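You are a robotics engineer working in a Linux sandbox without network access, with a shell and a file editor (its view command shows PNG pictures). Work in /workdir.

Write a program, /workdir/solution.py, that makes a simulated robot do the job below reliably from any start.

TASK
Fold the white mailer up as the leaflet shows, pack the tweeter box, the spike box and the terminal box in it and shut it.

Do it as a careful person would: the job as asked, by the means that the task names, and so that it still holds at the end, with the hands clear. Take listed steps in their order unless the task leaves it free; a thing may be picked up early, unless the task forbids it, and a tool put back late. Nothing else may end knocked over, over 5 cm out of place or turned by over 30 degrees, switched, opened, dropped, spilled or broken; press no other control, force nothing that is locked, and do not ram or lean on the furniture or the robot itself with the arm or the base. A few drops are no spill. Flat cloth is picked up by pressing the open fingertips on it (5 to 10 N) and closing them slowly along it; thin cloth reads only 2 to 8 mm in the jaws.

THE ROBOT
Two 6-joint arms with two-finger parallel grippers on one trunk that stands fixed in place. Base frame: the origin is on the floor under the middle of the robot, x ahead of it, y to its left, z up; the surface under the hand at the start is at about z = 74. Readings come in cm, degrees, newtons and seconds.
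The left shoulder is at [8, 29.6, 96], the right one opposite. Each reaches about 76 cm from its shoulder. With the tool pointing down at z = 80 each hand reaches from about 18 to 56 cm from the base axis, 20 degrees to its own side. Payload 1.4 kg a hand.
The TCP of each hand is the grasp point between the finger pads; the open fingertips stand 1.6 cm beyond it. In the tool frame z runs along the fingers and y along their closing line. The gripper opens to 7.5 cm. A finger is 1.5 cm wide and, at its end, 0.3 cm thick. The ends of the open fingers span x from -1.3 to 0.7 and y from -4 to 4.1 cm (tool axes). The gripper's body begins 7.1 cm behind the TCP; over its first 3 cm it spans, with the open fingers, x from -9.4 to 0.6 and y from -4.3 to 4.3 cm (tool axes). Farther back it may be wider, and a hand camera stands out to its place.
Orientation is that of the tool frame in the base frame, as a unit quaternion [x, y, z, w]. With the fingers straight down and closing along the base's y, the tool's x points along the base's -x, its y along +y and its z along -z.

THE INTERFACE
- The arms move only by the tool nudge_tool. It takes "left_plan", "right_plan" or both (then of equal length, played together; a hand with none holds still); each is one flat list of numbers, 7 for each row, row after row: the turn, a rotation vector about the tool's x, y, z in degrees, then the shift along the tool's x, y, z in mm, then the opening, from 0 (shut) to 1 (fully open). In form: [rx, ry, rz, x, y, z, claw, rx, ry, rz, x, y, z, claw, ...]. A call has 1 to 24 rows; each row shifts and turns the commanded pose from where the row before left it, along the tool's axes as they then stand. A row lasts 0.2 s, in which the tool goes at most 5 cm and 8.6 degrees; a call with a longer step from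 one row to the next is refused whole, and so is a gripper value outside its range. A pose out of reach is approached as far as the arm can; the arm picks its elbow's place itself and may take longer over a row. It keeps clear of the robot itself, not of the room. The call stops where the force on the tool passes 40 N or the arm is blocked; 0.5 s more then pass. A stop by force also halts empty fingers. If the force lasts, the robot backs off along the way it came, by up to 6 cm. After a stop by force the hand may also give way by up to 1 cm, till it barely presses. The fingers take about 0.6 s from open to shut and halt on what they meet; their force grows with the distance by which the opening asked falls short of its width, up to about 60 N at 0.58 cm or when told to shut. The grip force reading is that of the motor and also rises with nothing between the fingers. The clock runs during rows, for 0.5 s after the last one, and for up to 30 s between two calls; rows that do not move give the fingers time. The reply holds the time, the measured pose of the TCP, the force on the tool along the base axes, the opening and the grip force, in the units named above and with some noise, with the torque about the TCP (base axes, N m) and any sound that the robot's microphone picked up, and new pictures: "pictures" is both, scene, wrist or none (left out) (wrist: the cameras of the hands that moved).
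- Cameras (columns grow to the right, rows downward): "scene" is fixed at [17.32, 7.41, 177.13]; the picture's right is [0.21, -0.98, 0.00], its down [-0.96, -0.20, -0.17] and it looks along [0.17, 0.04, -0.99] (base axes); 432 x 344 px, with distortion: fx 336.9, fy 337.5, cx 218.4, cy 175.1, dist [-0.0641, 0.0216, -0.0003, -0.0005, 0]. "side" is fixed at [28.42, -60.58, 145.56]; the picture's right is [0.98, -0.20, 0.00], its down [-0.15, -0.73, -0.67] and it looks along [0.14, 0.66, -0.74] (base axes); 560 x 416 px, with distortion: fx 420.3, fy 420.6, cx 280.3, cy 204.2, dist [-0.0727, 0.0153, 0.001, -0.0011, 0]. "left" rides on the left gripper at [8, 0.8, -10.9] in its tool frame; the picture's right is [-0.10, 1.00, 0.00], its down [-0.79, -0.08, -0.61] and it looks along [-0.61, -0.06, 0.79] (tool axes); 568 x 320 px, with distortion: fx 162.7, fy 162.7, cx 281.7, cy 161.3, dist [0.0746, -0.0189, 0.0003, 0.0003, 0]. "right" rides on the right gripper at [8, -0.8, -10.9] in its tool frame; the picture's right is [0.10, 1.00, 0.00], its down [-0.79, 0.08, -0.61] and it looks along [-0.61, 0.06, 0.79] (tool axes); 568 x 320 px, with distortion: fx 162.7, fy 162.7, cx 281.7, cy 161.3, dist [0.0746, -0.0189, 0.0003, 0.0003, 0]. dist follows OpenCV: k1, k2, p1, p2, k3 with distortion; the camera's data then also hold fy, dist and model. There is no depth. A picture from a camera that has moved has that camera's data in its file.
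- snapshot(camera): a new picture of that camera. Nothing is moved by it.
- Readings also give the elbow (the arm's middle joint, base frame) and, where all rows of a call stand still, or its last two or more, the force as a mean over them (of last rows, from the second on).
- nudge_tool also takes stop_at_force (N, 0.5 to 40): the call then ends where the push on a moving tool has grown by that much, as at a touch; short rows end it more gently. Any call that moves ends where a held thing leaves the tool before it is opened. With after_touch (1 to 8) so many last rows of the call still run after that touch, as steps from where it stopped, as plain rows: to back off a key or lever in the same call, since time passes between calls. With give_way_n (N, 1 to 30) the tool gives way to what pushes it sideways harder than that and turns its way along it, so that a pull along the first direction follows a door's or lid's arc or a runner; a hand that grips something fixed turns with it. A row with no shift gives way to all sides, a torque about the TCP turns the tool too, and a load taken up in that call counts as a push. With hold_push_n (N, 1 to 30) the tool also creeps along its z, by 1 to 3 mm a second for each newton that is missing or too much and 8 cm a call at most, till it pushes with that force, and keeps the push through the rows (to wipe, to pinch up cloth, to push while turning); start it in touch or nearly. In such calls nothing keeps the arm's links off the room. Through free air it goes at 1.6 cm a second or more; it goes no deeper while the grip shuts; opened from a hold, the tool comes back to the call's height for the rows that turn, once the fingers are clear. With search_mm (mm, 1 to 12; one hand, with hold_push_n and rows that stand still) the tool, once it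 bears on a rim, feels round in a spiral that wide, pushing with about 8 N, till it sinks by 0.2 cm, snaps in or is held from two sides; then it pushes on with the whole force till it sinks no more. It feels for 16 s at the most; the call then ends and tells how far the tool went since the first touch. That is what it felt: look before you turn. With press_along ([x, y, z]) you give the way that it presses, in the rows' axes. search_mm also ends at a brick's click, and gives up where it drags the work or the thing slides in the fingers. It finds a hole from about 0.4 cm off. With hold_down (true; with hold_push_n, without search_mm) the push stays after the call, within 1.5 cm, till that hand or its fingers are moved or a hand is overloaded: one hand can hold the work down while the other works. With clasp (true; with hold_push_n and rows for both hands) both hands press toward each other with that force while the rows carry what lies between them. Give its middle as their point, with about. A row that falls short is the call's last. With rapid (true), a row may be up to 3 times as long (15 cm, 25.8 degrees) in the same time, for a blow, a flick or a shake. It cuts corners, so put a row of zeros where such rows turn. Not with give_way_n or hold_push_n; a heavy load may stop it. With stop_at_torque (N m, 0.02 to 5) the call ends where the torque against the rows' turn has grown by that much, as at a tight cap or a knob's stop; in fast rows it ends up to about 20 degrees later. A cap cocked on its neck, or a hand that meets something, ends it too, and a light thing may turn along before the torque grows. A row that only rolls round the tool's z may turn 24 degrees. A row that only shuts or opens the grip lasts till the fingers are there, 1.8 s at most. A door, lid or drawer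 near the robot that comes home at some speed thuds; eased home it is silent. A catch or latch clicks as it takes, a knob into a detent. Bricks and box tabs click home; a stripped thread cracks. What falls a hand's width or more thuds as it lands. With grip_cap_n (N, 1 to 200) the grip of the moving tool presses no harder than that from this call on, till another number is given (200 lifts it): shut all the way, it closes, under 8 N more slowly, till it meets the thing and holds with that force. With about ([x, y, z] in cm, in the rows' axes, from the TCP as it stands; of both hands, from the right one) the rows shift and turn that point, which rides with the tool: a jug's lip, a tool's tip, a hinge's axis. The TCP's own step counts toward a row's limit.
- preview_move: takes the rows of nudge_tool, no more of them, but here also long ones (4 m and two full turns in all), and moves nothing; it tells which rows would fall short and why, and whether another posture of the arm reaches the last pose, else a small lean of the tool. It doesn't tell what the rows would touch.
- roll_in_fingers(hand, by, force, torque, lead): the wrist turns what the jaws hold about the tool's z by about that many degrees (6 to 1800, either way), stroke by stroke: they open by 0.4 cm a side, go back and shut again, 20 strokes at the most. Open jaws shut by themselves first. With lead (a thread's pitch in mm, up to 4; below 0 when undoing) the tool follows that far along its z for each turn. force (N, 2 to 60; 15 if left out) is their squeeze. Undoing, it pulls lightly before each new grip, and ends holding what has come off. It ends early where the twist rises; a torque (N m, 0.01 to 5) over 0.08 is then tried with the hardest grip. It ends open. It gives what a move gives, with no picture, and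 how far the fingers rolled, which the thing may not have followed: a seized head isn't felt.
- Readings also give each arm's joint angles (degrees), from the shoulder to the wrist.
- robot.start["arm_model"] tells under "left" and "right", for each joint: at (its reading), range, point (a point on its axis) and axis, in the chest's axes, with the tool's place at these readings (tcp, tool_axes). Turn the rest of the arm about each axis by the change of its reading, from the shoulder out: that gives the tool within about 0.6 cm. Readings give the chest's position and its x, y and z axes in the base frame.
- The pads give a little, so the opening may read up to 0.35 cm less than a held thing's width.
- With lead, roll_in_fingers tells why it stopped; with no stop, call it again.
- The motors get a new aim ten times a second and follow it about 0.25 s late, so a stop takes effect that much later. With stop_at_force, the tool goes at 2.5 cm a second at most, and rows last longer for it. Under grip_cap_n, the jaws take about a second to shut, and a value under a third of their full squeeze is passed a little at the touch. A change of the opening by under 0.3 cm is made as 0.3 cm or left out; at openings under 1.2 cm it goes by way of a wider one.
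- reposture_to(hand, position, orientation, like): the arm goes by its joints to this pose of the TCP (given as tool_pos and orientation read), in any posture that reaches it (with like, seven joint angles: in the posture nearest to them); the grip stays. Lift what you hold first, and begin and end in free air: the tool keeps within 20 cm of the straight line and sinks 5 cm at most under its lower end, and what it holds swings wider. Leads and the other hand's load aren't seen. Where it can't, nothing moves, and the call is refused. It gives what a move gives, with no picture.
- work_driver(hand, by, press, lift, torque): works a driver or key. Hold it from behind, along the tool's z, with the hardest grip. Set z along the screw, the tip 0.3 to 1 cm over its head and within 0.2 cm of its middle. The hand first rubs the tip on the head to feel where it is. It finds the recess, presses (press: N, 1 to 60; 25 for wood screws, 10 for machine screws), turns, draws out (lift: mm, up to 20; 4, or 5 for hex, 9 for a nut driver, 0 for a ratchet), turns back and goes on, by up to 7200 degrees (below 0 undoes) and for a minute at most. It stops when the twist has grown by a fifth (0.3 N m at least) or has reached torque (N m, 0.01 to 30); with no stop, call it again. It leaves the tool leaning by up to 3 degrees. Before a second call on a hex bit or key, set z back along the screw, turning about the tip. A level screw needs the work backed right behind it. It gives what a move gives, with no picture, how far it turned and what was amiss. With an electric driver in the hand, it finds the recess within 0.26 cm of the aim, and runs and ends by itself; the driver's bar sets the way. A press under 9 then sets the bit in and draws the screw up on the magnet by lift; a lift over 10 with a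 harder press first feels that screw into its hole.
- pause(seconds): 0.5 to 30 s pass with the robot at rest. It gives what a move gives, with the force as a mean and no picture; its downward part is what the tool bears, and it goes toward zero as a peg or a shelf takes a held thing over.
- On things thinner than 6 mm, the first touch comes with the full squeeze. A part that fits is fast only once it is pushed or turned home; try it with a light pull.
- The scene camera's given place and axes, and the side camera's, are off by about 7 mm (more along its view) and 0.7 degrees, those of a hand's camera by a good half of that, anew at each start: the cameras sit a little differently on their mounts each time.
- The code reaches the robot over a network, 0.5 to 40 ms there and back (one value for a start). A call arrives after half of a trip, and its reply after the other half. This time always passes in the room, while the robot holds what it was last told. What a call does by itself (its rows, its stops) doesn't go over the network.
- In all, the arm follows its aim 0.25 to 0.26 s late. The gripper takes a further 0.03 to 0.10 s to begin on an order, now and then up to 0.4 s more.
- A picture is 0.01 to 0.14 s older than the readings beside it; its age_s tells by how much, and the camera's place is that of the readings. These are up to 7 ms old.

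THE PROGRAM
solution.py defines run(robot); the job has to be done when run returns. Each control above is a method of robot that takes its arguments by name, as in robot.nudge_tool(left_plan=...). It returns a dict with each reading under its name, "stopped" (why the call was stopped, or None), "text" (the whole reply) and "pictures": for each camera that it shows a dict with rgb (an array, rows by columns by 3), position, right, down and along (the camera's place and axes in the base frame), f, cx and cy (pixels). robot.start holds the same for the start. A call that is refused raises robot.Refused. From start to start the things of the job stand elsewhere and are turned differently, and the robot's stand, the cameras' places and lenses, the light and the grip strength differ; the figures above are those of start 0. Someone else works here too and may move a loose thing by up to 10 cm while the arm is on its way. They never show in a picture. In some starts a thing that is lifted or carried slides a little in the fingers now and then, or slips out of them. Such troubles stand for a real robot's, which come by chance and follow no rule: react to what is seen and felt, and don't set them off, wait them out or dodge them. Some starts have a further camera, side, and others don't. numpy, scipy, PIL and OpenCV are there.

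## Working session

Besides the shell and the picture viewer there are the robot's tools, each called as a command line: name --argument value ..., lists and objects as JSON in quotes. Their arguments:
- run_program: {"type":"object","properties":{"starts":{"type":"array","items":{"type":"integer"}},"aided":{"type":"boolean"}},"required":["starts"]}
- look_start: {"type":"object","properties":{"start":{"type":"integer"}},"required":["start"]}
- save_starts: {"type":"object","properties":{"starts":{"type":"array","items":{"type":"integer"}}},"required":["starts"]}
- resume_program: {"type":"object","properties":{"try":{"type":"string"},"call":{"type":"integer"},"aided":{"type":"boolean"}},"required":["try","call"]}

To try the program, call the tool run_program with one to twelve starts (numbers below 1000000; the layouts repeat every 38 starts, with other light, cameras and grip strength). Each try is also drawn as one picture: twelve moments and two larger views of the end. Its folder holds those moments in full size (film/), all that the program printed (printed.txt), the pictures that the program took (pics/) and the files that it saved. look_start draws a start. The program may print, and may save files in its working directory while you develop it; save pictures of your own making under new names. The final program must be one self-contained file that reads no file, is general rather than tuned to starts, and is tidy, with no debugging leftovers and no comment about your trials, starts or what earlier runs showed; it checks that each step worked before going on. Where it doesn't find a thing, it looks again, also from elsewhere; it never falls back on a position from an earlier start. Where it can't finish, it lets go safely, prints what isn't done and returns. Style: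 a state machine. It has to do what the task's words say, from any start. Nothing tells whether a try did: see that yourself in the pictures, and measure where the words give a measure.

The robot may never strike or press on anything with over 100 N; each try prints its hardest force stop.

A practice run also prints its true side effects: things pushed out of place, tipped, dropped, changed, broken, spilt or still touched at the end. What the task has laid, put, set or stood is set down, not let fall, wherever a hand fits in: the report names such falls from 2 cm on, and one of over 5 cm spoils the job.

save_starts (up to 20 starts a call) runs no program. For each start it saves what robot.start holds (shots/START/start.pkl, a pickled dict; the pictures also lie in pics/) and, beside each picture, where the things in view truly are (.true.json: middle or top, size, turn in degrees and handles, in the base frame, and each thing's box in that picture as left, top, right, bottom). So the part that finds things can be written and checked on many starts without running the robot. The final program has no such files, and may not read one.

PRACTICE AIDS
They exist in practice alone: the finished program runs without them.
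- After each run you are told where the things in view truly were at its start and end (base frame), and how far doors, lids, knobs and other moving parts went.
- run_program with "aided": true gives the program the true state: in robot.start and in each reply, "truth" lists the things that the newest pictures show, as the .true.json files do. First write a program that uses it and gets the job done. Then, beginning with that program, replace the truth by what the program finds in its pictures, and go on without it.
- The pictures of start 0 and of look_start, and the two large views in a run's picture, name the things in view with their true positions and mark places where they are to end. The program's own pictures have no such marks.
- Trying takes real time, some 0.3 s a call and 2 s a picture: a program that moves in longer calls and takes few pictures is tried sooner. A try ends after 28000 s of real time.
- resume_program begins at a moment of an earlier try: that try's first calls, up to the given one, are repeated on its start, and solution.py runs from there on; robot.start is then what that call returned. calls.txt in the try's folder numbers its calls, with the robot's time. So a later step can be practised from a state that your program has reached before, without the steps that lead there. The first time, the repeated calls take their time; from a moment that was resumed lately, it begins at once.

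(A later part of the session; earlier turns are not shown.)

```bash
cd /workdir; cat exp/dev.py exp/drag.py exp/f1.py exp/lib.py exp/h.py
```

```text
import pickle, os, sys, re, json
np.set_printoptions(precision=2, suppress=True, linewidth=170)
SHORT = lambda n: n[13:].replace(' wall top', ' top').replace('lid wing', 'wing').replace(' wall', '').replace(' flap', '')
class DevRig(Rig):
    n = 0; truth = (); t = 0
    def call(s, control, **a):
        r = Rig.call(s, control, **a); s.n += 1; s.t = r.get('time_s', s.t)
        if r.get('truth'): s.truth = r['truth']
        if not MOCK and 'left_torque' in r:
            with open('log.pkl', 'ab') as f: pickle.dump(dict(n=s.n, work=s.work, claws={h: A.claw for h, A in s.arms.items()}, control=control, opts={k: v for k, v in a.items() if not k.endswith('_plan')}, stopped=r['stopped'], **{h: (A.aim, A.reading, A.force, np.array(r[h + '_torque']), h + '_plan' in a) for h, A in s.arms.items()}), f)
        for l in r['text'].split('\n'):
            if (not re.match(r"(time_s|stops so|chest|(left|right)(_| joints allow))", l) or "click" in l) and 'as much as was asked' not in l and control == 'nudge_tool': print('  >>%d' % s.n, l[:200])
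        return r
    def play(s, plans, **o):
        for h, p in plans.items():
            m = min((s.arms[h].margin(T), k) for k, (T, g) in enumerate(p))
            if m[0] < 0: print('  !! margin', h, m, s.arms[h].kin.solve(p[m[1]][0])[0]); assert m[0] > -3
        if MOCK:
            n = max(len(p) for p in plans.values()); W = inverse(s.work)
            P = {h: [plans[h][min(k, len(plans[h]) - 1)][0] if h in plans else s.arms[h].aim for k in range(n)] for h in HANDS}
            m = min(s.arms_gap(W @ a, W @ b) for a, b in zip(P['left'], P['right']))
            if m < .5: print('  !! arms gap %.1f' % m, 'call', s.n + 1)
            for h in plans:
                m = min(s.arms[h].body_clearance(T) for T in P[h])
                if m < .5: print('  !! body %.1f' % m, h, 'call', s.n + 1)
        return Rig.play(s, plans, **o)
    def __getstate__(s): return {k: v for k, v in s.__dict__.items() if k != 'robot'}
    def show(s, tag, h): print(' ', tag, h[0], 'tip', s.tip(h), 'aim', apply(s.aim(h), [0, 0, TIP]), 'F', s.force(h).round(1), 'g', s.arms[h].opening)
    def see(s, tag='', cam='scene', relocate=False):
        r = s.call('snapshot', camera=cam); T = {SHORT(t['name']): t for t in s.truth if t['name'].startswith('white mailer')}
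        old = getattr(s, 'shown', {}); s.folds = {n: t['now'] for n, t in T.items() if 'now' in t}; new = {n: a for n, a in s.folds.items() if abs(a - old.get(n, 0)) > .9}; s.shown = {**old, **new}
        M = truth_pose(T); D = inverse(s.work) @ M
        print('#%d t=%.0f %s' % (s.n, s.t, tag), ' '.join('%s=%.0f' % (n.replace('left ', 'L').replace('right ', 'R').replace(' ear', 'E'), a) for n, a in sorted(new.items())), 'd', D[:2, 3].round(1), '%.0f' % math.degrees(math.atan2(D[1, 0], D[0, 0])), 'tilt %s' % T['']['tilt'] if T[''].get('tilt') else '')
        if relocate and not (MOCK and s.n > 1): s.work = M
        return s.folds
def truth_pose(T):
    A = [(0, 0)]; B = [T['']['centre'][:2]]
    for n in ('front', 'back', 'left outer', 'right outer'):
        if n in T: A.append(PANELS[n][1]); B.append(T[n]['pivot'][:2])
    A = np.array(A, float); B = np.array(B); a = A - A.mean(0); c = B - B.mean(0)
    th = np.degrees(np.arctan2((a[:, 0] * c[:, 1] - a[:, 1] * c[:, 0]).sum(), (a * c).sum())) if len(A) > 2 else T['']['yaw']
    R = turn(Z, th); return frame(R, np.r_[B.mean(0) - R[:2, :2] @ A.mean(0), 74])
def dev_rig(robot, st=28, name=None):
    if name:
        g = DevRig.__new__(DevRig); d = pickle.load(open(f'/workdir/tmp/ck_{name}.pkl', 'rb')); arms = d.pop('arms'); g.__dict__.update(d)
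        s0 = pickle.load(open(f'/workdir/shots/{st}/start.pkl', 'rb')); g.robot = robot; g.arms = {}
        for h in HANDS:
            g.arms[h] = Arm(h, s0, frame(None, [0, 0, 96])); x, rest = arms[h]; g.arms[h].errors.x = x; g.arms[h].__dict__.update(rest)
            if MOCK: robot.T[h] = g.arms[h].aim.copy(); robot.r.pop(h + '_tool_pos', 0)
        return g
    g = DevRig(robot)
    for h, x in pickle.load(open(f'/workdir/tmp/x{st}.pkl', 'rb')).items(): g.arms[h].errors.x = x
    return g
def checkpoint(g, name):
    d = g.__getstate__(); d['arms'] = {h: (a.errors.x, {k: v for k, v in a.__dict__.items() if k not in ('kin', 'errors')}) for h, a in g.arms.items()}
    pickle.dump(d, open(f'ck_{name}.pkl', 'wb')); print('CHECKPOINT', name, 'call', g.n)
def cs(a): return math.cos(math.radians(a)), math.sin(math.radians(a))
MOCK = 'mock' in sys.argv[0]
def resume_rig(robot, run, n, st=28):
    import glob
    g = dev_rig(robot, st, 'A'); f = open(glob.glob(f'/workdir/runs/{run}*/log.pkl')[0], 'rb')
    while True:
        try: e = pickle.load(f)
        except EOFError: break
        if e['n'] > n: break
        d = e
    g.n = n; g.work = d.get('work', g.work)
    for h, A in g.arms.items():
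        A.aim, A.reading, A.force = d[h][:3]
        if d['stopped']: A.aim = A.reading
        if not MOCK: A.note(robot.start)
        A.claw = d['claws'][h] if 'claws' in d else min(1, A.opening / JAWS)
        if MOCK: robot.T[h] = A.aim.copy()
    return g
def panel_gap(folds, centres, radii):
    out = {}
    for n, F in panel_frames(folds).items():
        p = apply(inverse(F), centres); d = np.hypot(np.maximum(0, -depth_inside(OUTLINES[n], p)), p[:, 2] - CARD / 2) - radii - CARD / 2
        out[n] = (d.min(), int(d.argmin()))
    return out
def check(g, tag, folds, hands=HANDS, T=None):
    if not MOCK: return
    for h in hands:
        c, r = g.arms[h].kin.spheres(g.work @ (g.aim(h) if T is None else T)); c = apply(inverse(g.work), c); r = r.copy(); r[:2] = -9
        bad = {n: '%.1f@%d' % v for n, v in panel_gap(folds, c, r).items() if v[0] < .3}
        if bad: print('  !! touch', tag, h, bad)
def hand_points(w, hand):
    P, tag = [], []
    for d in np.arange(0, 7.2, .7):
        for x in np.linspace(np.interp(d, [0, 5.3, 7.1], [-.8, -6, -8.3]), .5, 2 + int(d)):
            for t in (0, .5, 1):
                for sg in (-1, 1): P.append((x, sg * (w / 2 + t * min(.3 + .6 * d, 2.6)), TIP - d)); tag.append('tip' if d < 1.5 else 'finger')
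    def box(name, *r):
        for p in np.stack(np.meshgrid(*[np.linspace(a, b, int((b - a) / 1.1) + 2) for a, b in r]), -1).reshape(-1, 3): P.append(p); tag.append(name)
    cy = .8 if hand == 'left' else -.8
    box('plate', (-9.4, .6), (-4.5, 4.5), (-8.5, -6.5)); box('body', (-7.4, -1.4), (-3, 3), (-15, -9)); box('cam', (6.3, 10.3), (cy - 2.1, cy + 2.1), (-13.5, -9.8)); box('stalk', (-1, 6), (cy - .5, cy + .5), (-12.3, -11.3))
    return np.array(P, float), np.array(tag)
NOFF = MOCK and len(sys.argv) > 2
if NOFF: DevRig.pushing = lambda s, h, T, *a, **k: T
DevRig.folds_now = {}; DevRig.skip = ()
def expect(g, skip=(), **folds):
    g.folds_now = {**g.folds_now, **{k.replace('_', ' '): v for k, v in folds.items()}}; g.skip = skip
def scan(g, plans):
    F = panel_frames(g.folds_now); bad = {}
    for h, plan in plans.items():
        for k, (A, claw) in enumerate(plan):
            T = inverse(g.work) @ g.arms[h].errors.true(A); P, tag = hand_points(claw * JAWS, h); c, r = g.arms[h].kin.spheres(g.work @ T); c = apply(inverse(g.work), c[13:]); r = r[13:]
            P = np.vstack([apply(T, P), c]); tag = np.r_[tag, ['arm'] * len(c)]; rad = np.r_[np.zeros(len(P) - len(c)), r]; m = tag != 'tip'; P, tag, rad = P[m], tag[m], rad[m]
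            for n in list(F) + ['table']:
                if any(w in n for w in g.skip): continue
                if n == 'table': d = P[:, 2] - rad
                else: p = apply(inverse(F[n]), P); d = np.hypot(np.maximum(0, -depth_inside(OUTLINES[n], p)), p[:, 2] - CARD / 2) - rad - CARD / 2
                i = d.argmin()
                if d[i] < (.6 if n != 'base' and n != 'table' else .3) and d[i] < bad.get((h, n), (9,))[0]: bad[h, n] = (d[i], tag[i], k)
    if bad: print('  !! near call', g.n + 1, '; '.join('%s %s-%s %.1f row %d' % (h[0], v[1], n, v[0], v[2]) for (h, n), v in bad.items()))
_play = DevRig.play
def _scan_play(s, plans, **o):
    if NOFF: scan(s, plans)
    return _play(s, plans, **o)
DevRig.play = _scan_play
def level_pose(x, y, yaw): return frame(turn(Z, yaw), [x, y, 74.0])
def yaw_of(T): return math.degrees(math.atan2(T[1, 0], T[0, 0]))
def pressing(g, hand, point, lean=15):
    out = unit(g.arms[hand].outward(point) + [0, SIDES[hand], 0]); return standing(point, aimed(leaning(out, lean), -out))
def drag(g, M, goal, edge=22.3):
    spots = np.array([(x, y, CARD) for x in np.arange(-24, 25, 1.0) for y in np.arange(-12, 31, 1.0)])
    depth = np.array([depth_inside(o, spots) for o in OUTLINES.values()]); size = np.array([np.linalg.norm(o - o.mean(0), axis=1).mean() for o in OUTLINES.values()])[depth.argmax(0)]
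    spots, size = spots[depth.max(0) > 1.6], size[depth.max(0) > 1.6]
    path = [blend(M, goal, s) for s in np.linspace(0, 1, 5)]
    P = np.array([apply(T, spots) for T in path])
    good = {}
    for h in HANDS:
        r = np.linalg.norm((P - g.arms[h].kin.points[0])[..., :2], axis=2)
        good[h] = np.minimum(np.minimum(52 - r.max(0), r.min(0) - 24), 2 * (P[..., 0].min(0) - max(edge + 1, 26)))
    sep = (P[:, :, None, 1] - P[:, None, :, 1]).min(0)
    score = np.minimum(np.minimum(np.minimum(good['left'][:, None], good['right'][None, :]), sep - 14), 2) - 5 * (size[:, None] + size) / (np.linalg.norm(spots[:, None] - spots, axis=2) + 1)
    i, j = np.unravel_index(score.argmax(), score.shape); print('spots', spots[i], spots[j], score.max())
    g.work = np.eye(4); K = dict(zip(HANDS, (i, j)))
    W = {h: shifted(pressing(g, h, P[2, k]), *(P[0, k] - P[2, k])) for h, k in K.items()}
    g.travel({h: shifted(W[h], z=4) for h in HANDS}, 0)
    g.move({h: shifted(W[h], z=-.3) for h in HANDS}, step=1.0)
    for h in HANDS: g.show('down', h)
    n = int(max(np.linalg.norm(P[-1, k] - P[0, k]) for k in K.values()) / 1.2) + 2
    Ts = [M] * 4 + [blend(M, goal, s) for s in np.linspace(0, 1.0, min(n, 20))]
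    push = dict(hold_push_n=4, press_along=[float(v) for v in W['left'][:3, :3].T @ -Z])
    g.move({h: [shifted(W[h], *(apply(T, spots[k]) - P[0, k] - [0, 0, .3])) for T in Ts] for h, k in K.items()}, **push)
    for _ in range(2):
        miss = {h: (P[-1, k] - g.tip(h)) * [1, 1, 0] for h, k in K.items()}
        for h in HANDS: g.show('end', h); print('   miss', miss[h])
        if max(np.linalg.norm(m) for m in miss.values()) < 1: break
        g.move({h: shifted(g.aim(h), *miss[h]) for h in HANDS}, step=1, **push)
    g.move({h: shifted(g.aim(h), *((g.tip(h) - apply(g.aim(h), [0, 0, TIP])) * [1, 1, 0] + [0, 0, 7])) for h in HANDS}, step=2)
    for h in HANDS: g.show('up', h)
def run(robot):
    g = dev_rig(robot); g.see(relocate=True); M = g.work
    for k, goal in enumerate([level_pose(35, 0, -45), level_pose(36, -3, 0), level_pose(36, -3, 0)]):
        drag(g, M, goal); g.work = goal; g.see(relocate=True); M = goal if MOCK else g.work
        if abs(yaw_of(M)) < 5: break
    checkpoint(g, 'A')
def outward(g, hand, point): return g.work[:3, :3].T @ g.arms[hand].outward(apply(g.work, [point[0], point[1], 0]))
def hold(g, hand, point, force=22, R=None, side=(0, 0, 0)):
    out = outward(g, hand, point)
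    T = standing([*point, CARD], aimed(leaning(out, 11), -out) if R is None else R)
    g.travel({hand: shifted(T, z=4)}, 0)
    g.move({hand: shifted(T, z=.8)}, step=1.5); g.settle(hand, shifted(T, z=.8), 1, .3)
    miss = g.aim(hand)[:3, 3] - g.pose(hand)[:3, 3]
    g.move({hand: [shifted(T, *miss * [1, 1, 0]), shifted(g.pushing(hand, T, -Z * force + side), *miss * [1, 1, 0])]}, step=.6); g.show('hold', hand)
def lift_off(g, hand, dz=6):
    P = g.pose(hand); g.move({hand: [P, shifted(P, z=dz)]}, step=2)
class Crease:
    def __init__(s, point, out, length): s.point = np.array([*point, CARD / 2]); s.out = np.array(out, float); s.length = length
    def along(s, a): return s.out * cs(a)[0] + Z * cs(a)[1]
    def ahead(s, a): return -s.out * cs(a)[1] + Z * cs(a)[0]
    def at(s, a, r, off=0): return s.point + s.along(a) * r + s.ahead(a) * off
def angle_of(c, p):
    v = p - c.point; return math.degrees(math.atan2(v[2], v @ c.out)), math.hypot(v[2], v @ c.out)
def pry(g, hand, c, x, press, lift, top, tilt=13, give=0, w=7.5, da=5, debug=False):
    R = lambda a: aimed(leaning(-c.out, tilt - give * a), x); corner = (0, np.sign(R(0)[:, 1] @ c.out) * w / 2)
    P = lambda a, more=0: tip_at(c.at(a, c.length + more, -.1), R(a), corner)
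    g.travel({hand: shifted(P(0, 1.2), z=4)}, w)
    g.move({hand: shifted(P(0, 1.2), z=1)}, step=1.5); g.settle(hand, shifted(P(0, 1.2), z=1), 1, .2)
    miss = g.aim(hand)[:3, 3] - g.pose(hand)[:3, 3]; miss[2] = min(0, miss[2])
    g.move({hand: [shifted(P(0, 1.2), *miss - Z * .5), shifted(g.pushing(hand, P(0, -.5), -c.out * max(press, 7) - Z * 2, corner), *miss)]}, step=.5)
    off = apply(g.pose(hand), [*corner, TIP]) - c.at(0, c.length, -.1)
    if MOCK: off *= 0
    print('  in', off, g.force(hand))
    way = [shifted(g.pushing(hand, P(a), -c.along(a) * press + c.ahead(a) * (min(1.2, a - 2) + lift * min(1, a / 16)), corner), *off) for a in np.arange(0, top + 1, da)]
    for W in way if debug else [way]:
        g.move({hand: W}, step=.7)
        a, r = angle_of(c, apply(g.pose(hand), [*corner, TIP]) - off)
        if debug: g.see('angle %.1f r %.2f %s' % (a, r, g.force(hand)), cam=hand)
    print('  pried %.1f r %.2f' % (a, r), g.force(hand))
    return off[2], a
def rolled(g, h, T, limit=114):
    q = g.arms[h].kin.solve(g.as_read(h, T))[0][5]; more = q - np.clip(q, -limit, limit)
    if not more: return T
    A, B = (T @ hinge([0, 0, TIP], Z, k * more) for k in (1, -1))
    return min(A, B, key=lambda T: abs(g.arms[h].kin.solve(g.as_read(h, T))[0][5]))
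def level_pose(x, y, yaw): return frame(turn(Z, yaw), [x, y, 74.0])
OTHER = {'left': 'right', 'right': 'left'}; HAND = {-1: 'left', 1: 'right'}
def let_go(g, h, c, a, d=2):
    here = g.pose(h); g.move({h: [here, shifted(here, *c.along(a) * d)]}, step=1.2)
def front_pry(g, n):
    k, h = HAND[n], HAND[-n]; c = Crease((3 * n, -5.9), -Y, 7.25)
    g.travel({h: standing([3 * n, -15, 6], aimed(-Z, n * X))}, 0)
    hold(g, k, (3 * n, 3.5), 27, aimed(leaning(-Y - .2 * n * X, 28), n * X), side=-Y * 5)
    dz, a = pry(g, h, c, n * X, 13, 3.2, 45); let_go(g, h, c, a, 1.5); lift_off(g, k, 4)
    return dz
def back_pry(g, n):
    h, k = HAND[n], HAND[-n]
    g.travel({h: standing([3 * n, 28, 10], aimed(-Z, n * X))})
    hold(g, k, (3 * n, -2.8), 25, aimed(leaning(Y, 38), n * X), side=Y * 4)
    c = Crease((3 * n, 12.6), Y, 18.7)
    dz, a = pry(g, h, c, n * X, 10, 1.1, 40, give=.5); let_go(g, h, c, a, 2.5); g.see('rel', cam=h)
    return dz
def back(g, n, dz, stage=0):
    h = HAND[n]; c = Crease((3 * n, 5.9), Y, 7.3)
    tilt = lambda a: np.interp(a, [0, 30, 60, 90, 160], [50, 64, 66, 55, 30])
    P = lambda a, r=5.5: shifted(tip_at(c.at(a, r, -.3), aimed(leaning(-Y, tilt(a)), n * X)), z=dz)
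    W = lambda a: g.pushing(h, P(a), c.ahead(a) * np.interp(a, [60, 80, 130, 150, 160], [1.5, 3.5, 5, 18, 24]))
    Q = lambda y, z, t: shifted(tip_at([3 * n, y, z], aimed(leaning(-Y, t), n * X)), z=dz)
    if stage < 1:
        g.move({h: [(P(8, 29), 0), P(2.5, 27), P(3, 23.5)]}, step=1.5)
        g.move({h: [P(a, 22.5) for a in range(10, 111, 10)] + [P(a, 21) for a in range(95, 49, -15)] + [Q(22, 8, 64), Q(17, 4, 66)]}, step=3.5)
        g.move({h: [Q(10.8, 2.7, 66), P(45, 5.2), P(58, 5.2)]}, step=1.5)
    g.move({h: [W(a) for a in range(70, 161, 10)]}, step=1.2); g.call('pause', seconds=4); g.see('at %.0f r %.1f %s' % (*angle_of(c, g.tip(h)), g.force(h)), cam='side')
    g.move({h: [P(a) for a in range(150, 69, -20)] + [shifted(P(70), y=7)]}, step=2); g.see('back', cam=h)
def front(g, n, dz, stage=0):
    k, h = HAND[n], HAND[-n]; c = Crease((3 * n, -5.9), -Y, 7.25); x = n * X
    tilt = lambda a: np.interp(a, [0, 90, 160], [52, 58, 42])
    P = lambda a, r=5.3: shifted(tip_at(c.at(a, r, -.3), aimed(leaning(Y, tilt(a)), x)), z=dz)
    W = lambda a: g.pushing(h, P(a), c.ahead(a) * np.interp(a, [130, 150, 160], [3.5, 16, 20]))
    if stage < 1:
        lift_off(g, h, 4)
        g.travel({h: [shifted(P(8, 9), z=4), P(8, 9)], k: [standing([10 * n, 20, 12], aimed(leaning(-Y, 50), x)), standing([14 * n, 16, 23], aimed(leaning(-x - Y, 35), x)), standing([14 * n, 3, 23], aimed(leaning(-x, 20), x)), standing([4 * n, .5, 14], aimed(-Z, x))]}, 0)
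        hold(g, k, (3 * n, 2.5), 20, aimed(leaning(-Y, 3), x), side=-Y * 3); g.see('held', cam=k)
    g.settle(h, P(8, 9), 1); g.move({h: P(9, 5.6)}, step=1.2)
    g.move({h: [W(a) for a in range(20, 141, 10)]}, step=1.2)
    here = g.pose(k); g.move({k: [here, shifted(here, z=6), shifted(here, y=1, z=16)]}, step=2.5)
    g.move({h: [W(150), W(162)]}, step=1); g.call('pause', seconds=3); g.see('over %.0f r %.1f %s' % (*angle_of(c, g.tip(h) - Z * dz), g.force(h)), cam='side')
    g.move({h: [P(a) for a in range(150, 69, -20)] + [shifted(P(70), y=-5)]}, step=2); g.see('front')
def swing(g, n):
    h, k, x = HAND[n], HAND[-n], n * X; G = tip_at([5 * n, -5.9, 5.0], aimed(leaning(-x, 15), x))
    g.travel({k: [standing([3 * n, -22, 12], aimed(leaning(Y, 30), x)), standing([6 * n, -26, 20], aimed(-Z, x))], h: [shifted(G, y=4, z=8), shifted(G, z=4)]}, 4.5)
    g.move({h: G}, step=1.5); g.settle(h, G, 1, .2); g.move({h: 0}); g.show('grip', h)
    M, goal = g.work, level_pose(37, 0, -90); A = g.aim(h)
    g.move({h: [inverse(M) @ blend(M, goal, (1 - cs(180 * s)[0]) / 2) @ A for s in np.linspace(0, 1, 21)[1:]]}, step=2.5, swing=8)
    g.work = goal; g.move({h: 4.5}); lift_off(g, h, 5); g.see('B', relocate=True)
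def hold_base(g, s, force=22, come=True):
    k = HAND[-s]; R = aimed(leaning(s * X, 20), -s * X)
    if come: g.travel({k: [standing([-s * 16, -3, 15], aimed(leaning(s * X, 10), -s * X - Y)), standing([-s * 6, 0, 11], R)]}, 0)
    hold(g, k, (-s * 6, 0), force, R, side=s * X * 3)
def ear(g, s, e, dz=0, top=155, debug=False):
    h = HAND[s]; hinge_at = np.array([s * 9.99, e * 6.0, 0]); z = 1.9
    along = lambda a: s * X * cs(a)[0] - e * Y * cs(a)[1]; ahead = lambda a: -s * X * cs(a)[1] - e * Y * cs(a)[0]
    R = aimed(leaning(-s * X, 45), Z); at = lambda p: rolled(g, h, tip_at(p + Z * (z + dz), R))
    P = lambda a: at(hinge_at + along(a) * 4.3 - ahead(a) * .4)
    S = at(np.array([s * 12.5, e * 12, 0]))
    g.travel({h: [shifted(S, x=s * 5.5, z=1.5)]}, 0); g.move({h: S}, step=2); g.settle(h, S, 1, .2, (0, 0, 1)); check(g, 'ear', dict(back=90, lid=-12, front=90), [h])
    miss = (g.aim(h)[2, 3] - g.pose(h)[2, 3]) * .5
    W = lambda a: shifted(g.pushing(h, P(a), ahead(a) * 2), z=miss)
    for A in ([range(-45, 1, 15), range(15, 46, 15), range(60, 91, 15), range(105, 136, 15), range(145, top + 1, 10)] if debug else [list(range(-45, top, 15)) + [top]]):
        g.move({h: [W(a) for a in A]}, step=1.2); check(g, 'ear', dict(back=90, lid=-12, front=90), [h])
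        if debug: g.see('%s %s' % (g.tip(h), g.force(h)), cam=h)
    g.call('pause', seconds=2)
    g.move({h: [P(a) for a in range(top - 20, 59, -25)] + [shifted(P(60), x=s * 6)]}, step=2); g.see('ear')
def side_pry(g, s):
    h = HAND[s]; c = Crease((s * 17.3, 0), s * X, 7.9)
    g.travel({h: standing([s * 24, 0, 8], aimed(leaning(-s * X, 13), -Y))})
    dz, a = pry(g, h, c, -Y, 8, 1.9, 45, give=.2); let_go(g, h, c, a); g.see('rel', cam=h)
    return dz
```

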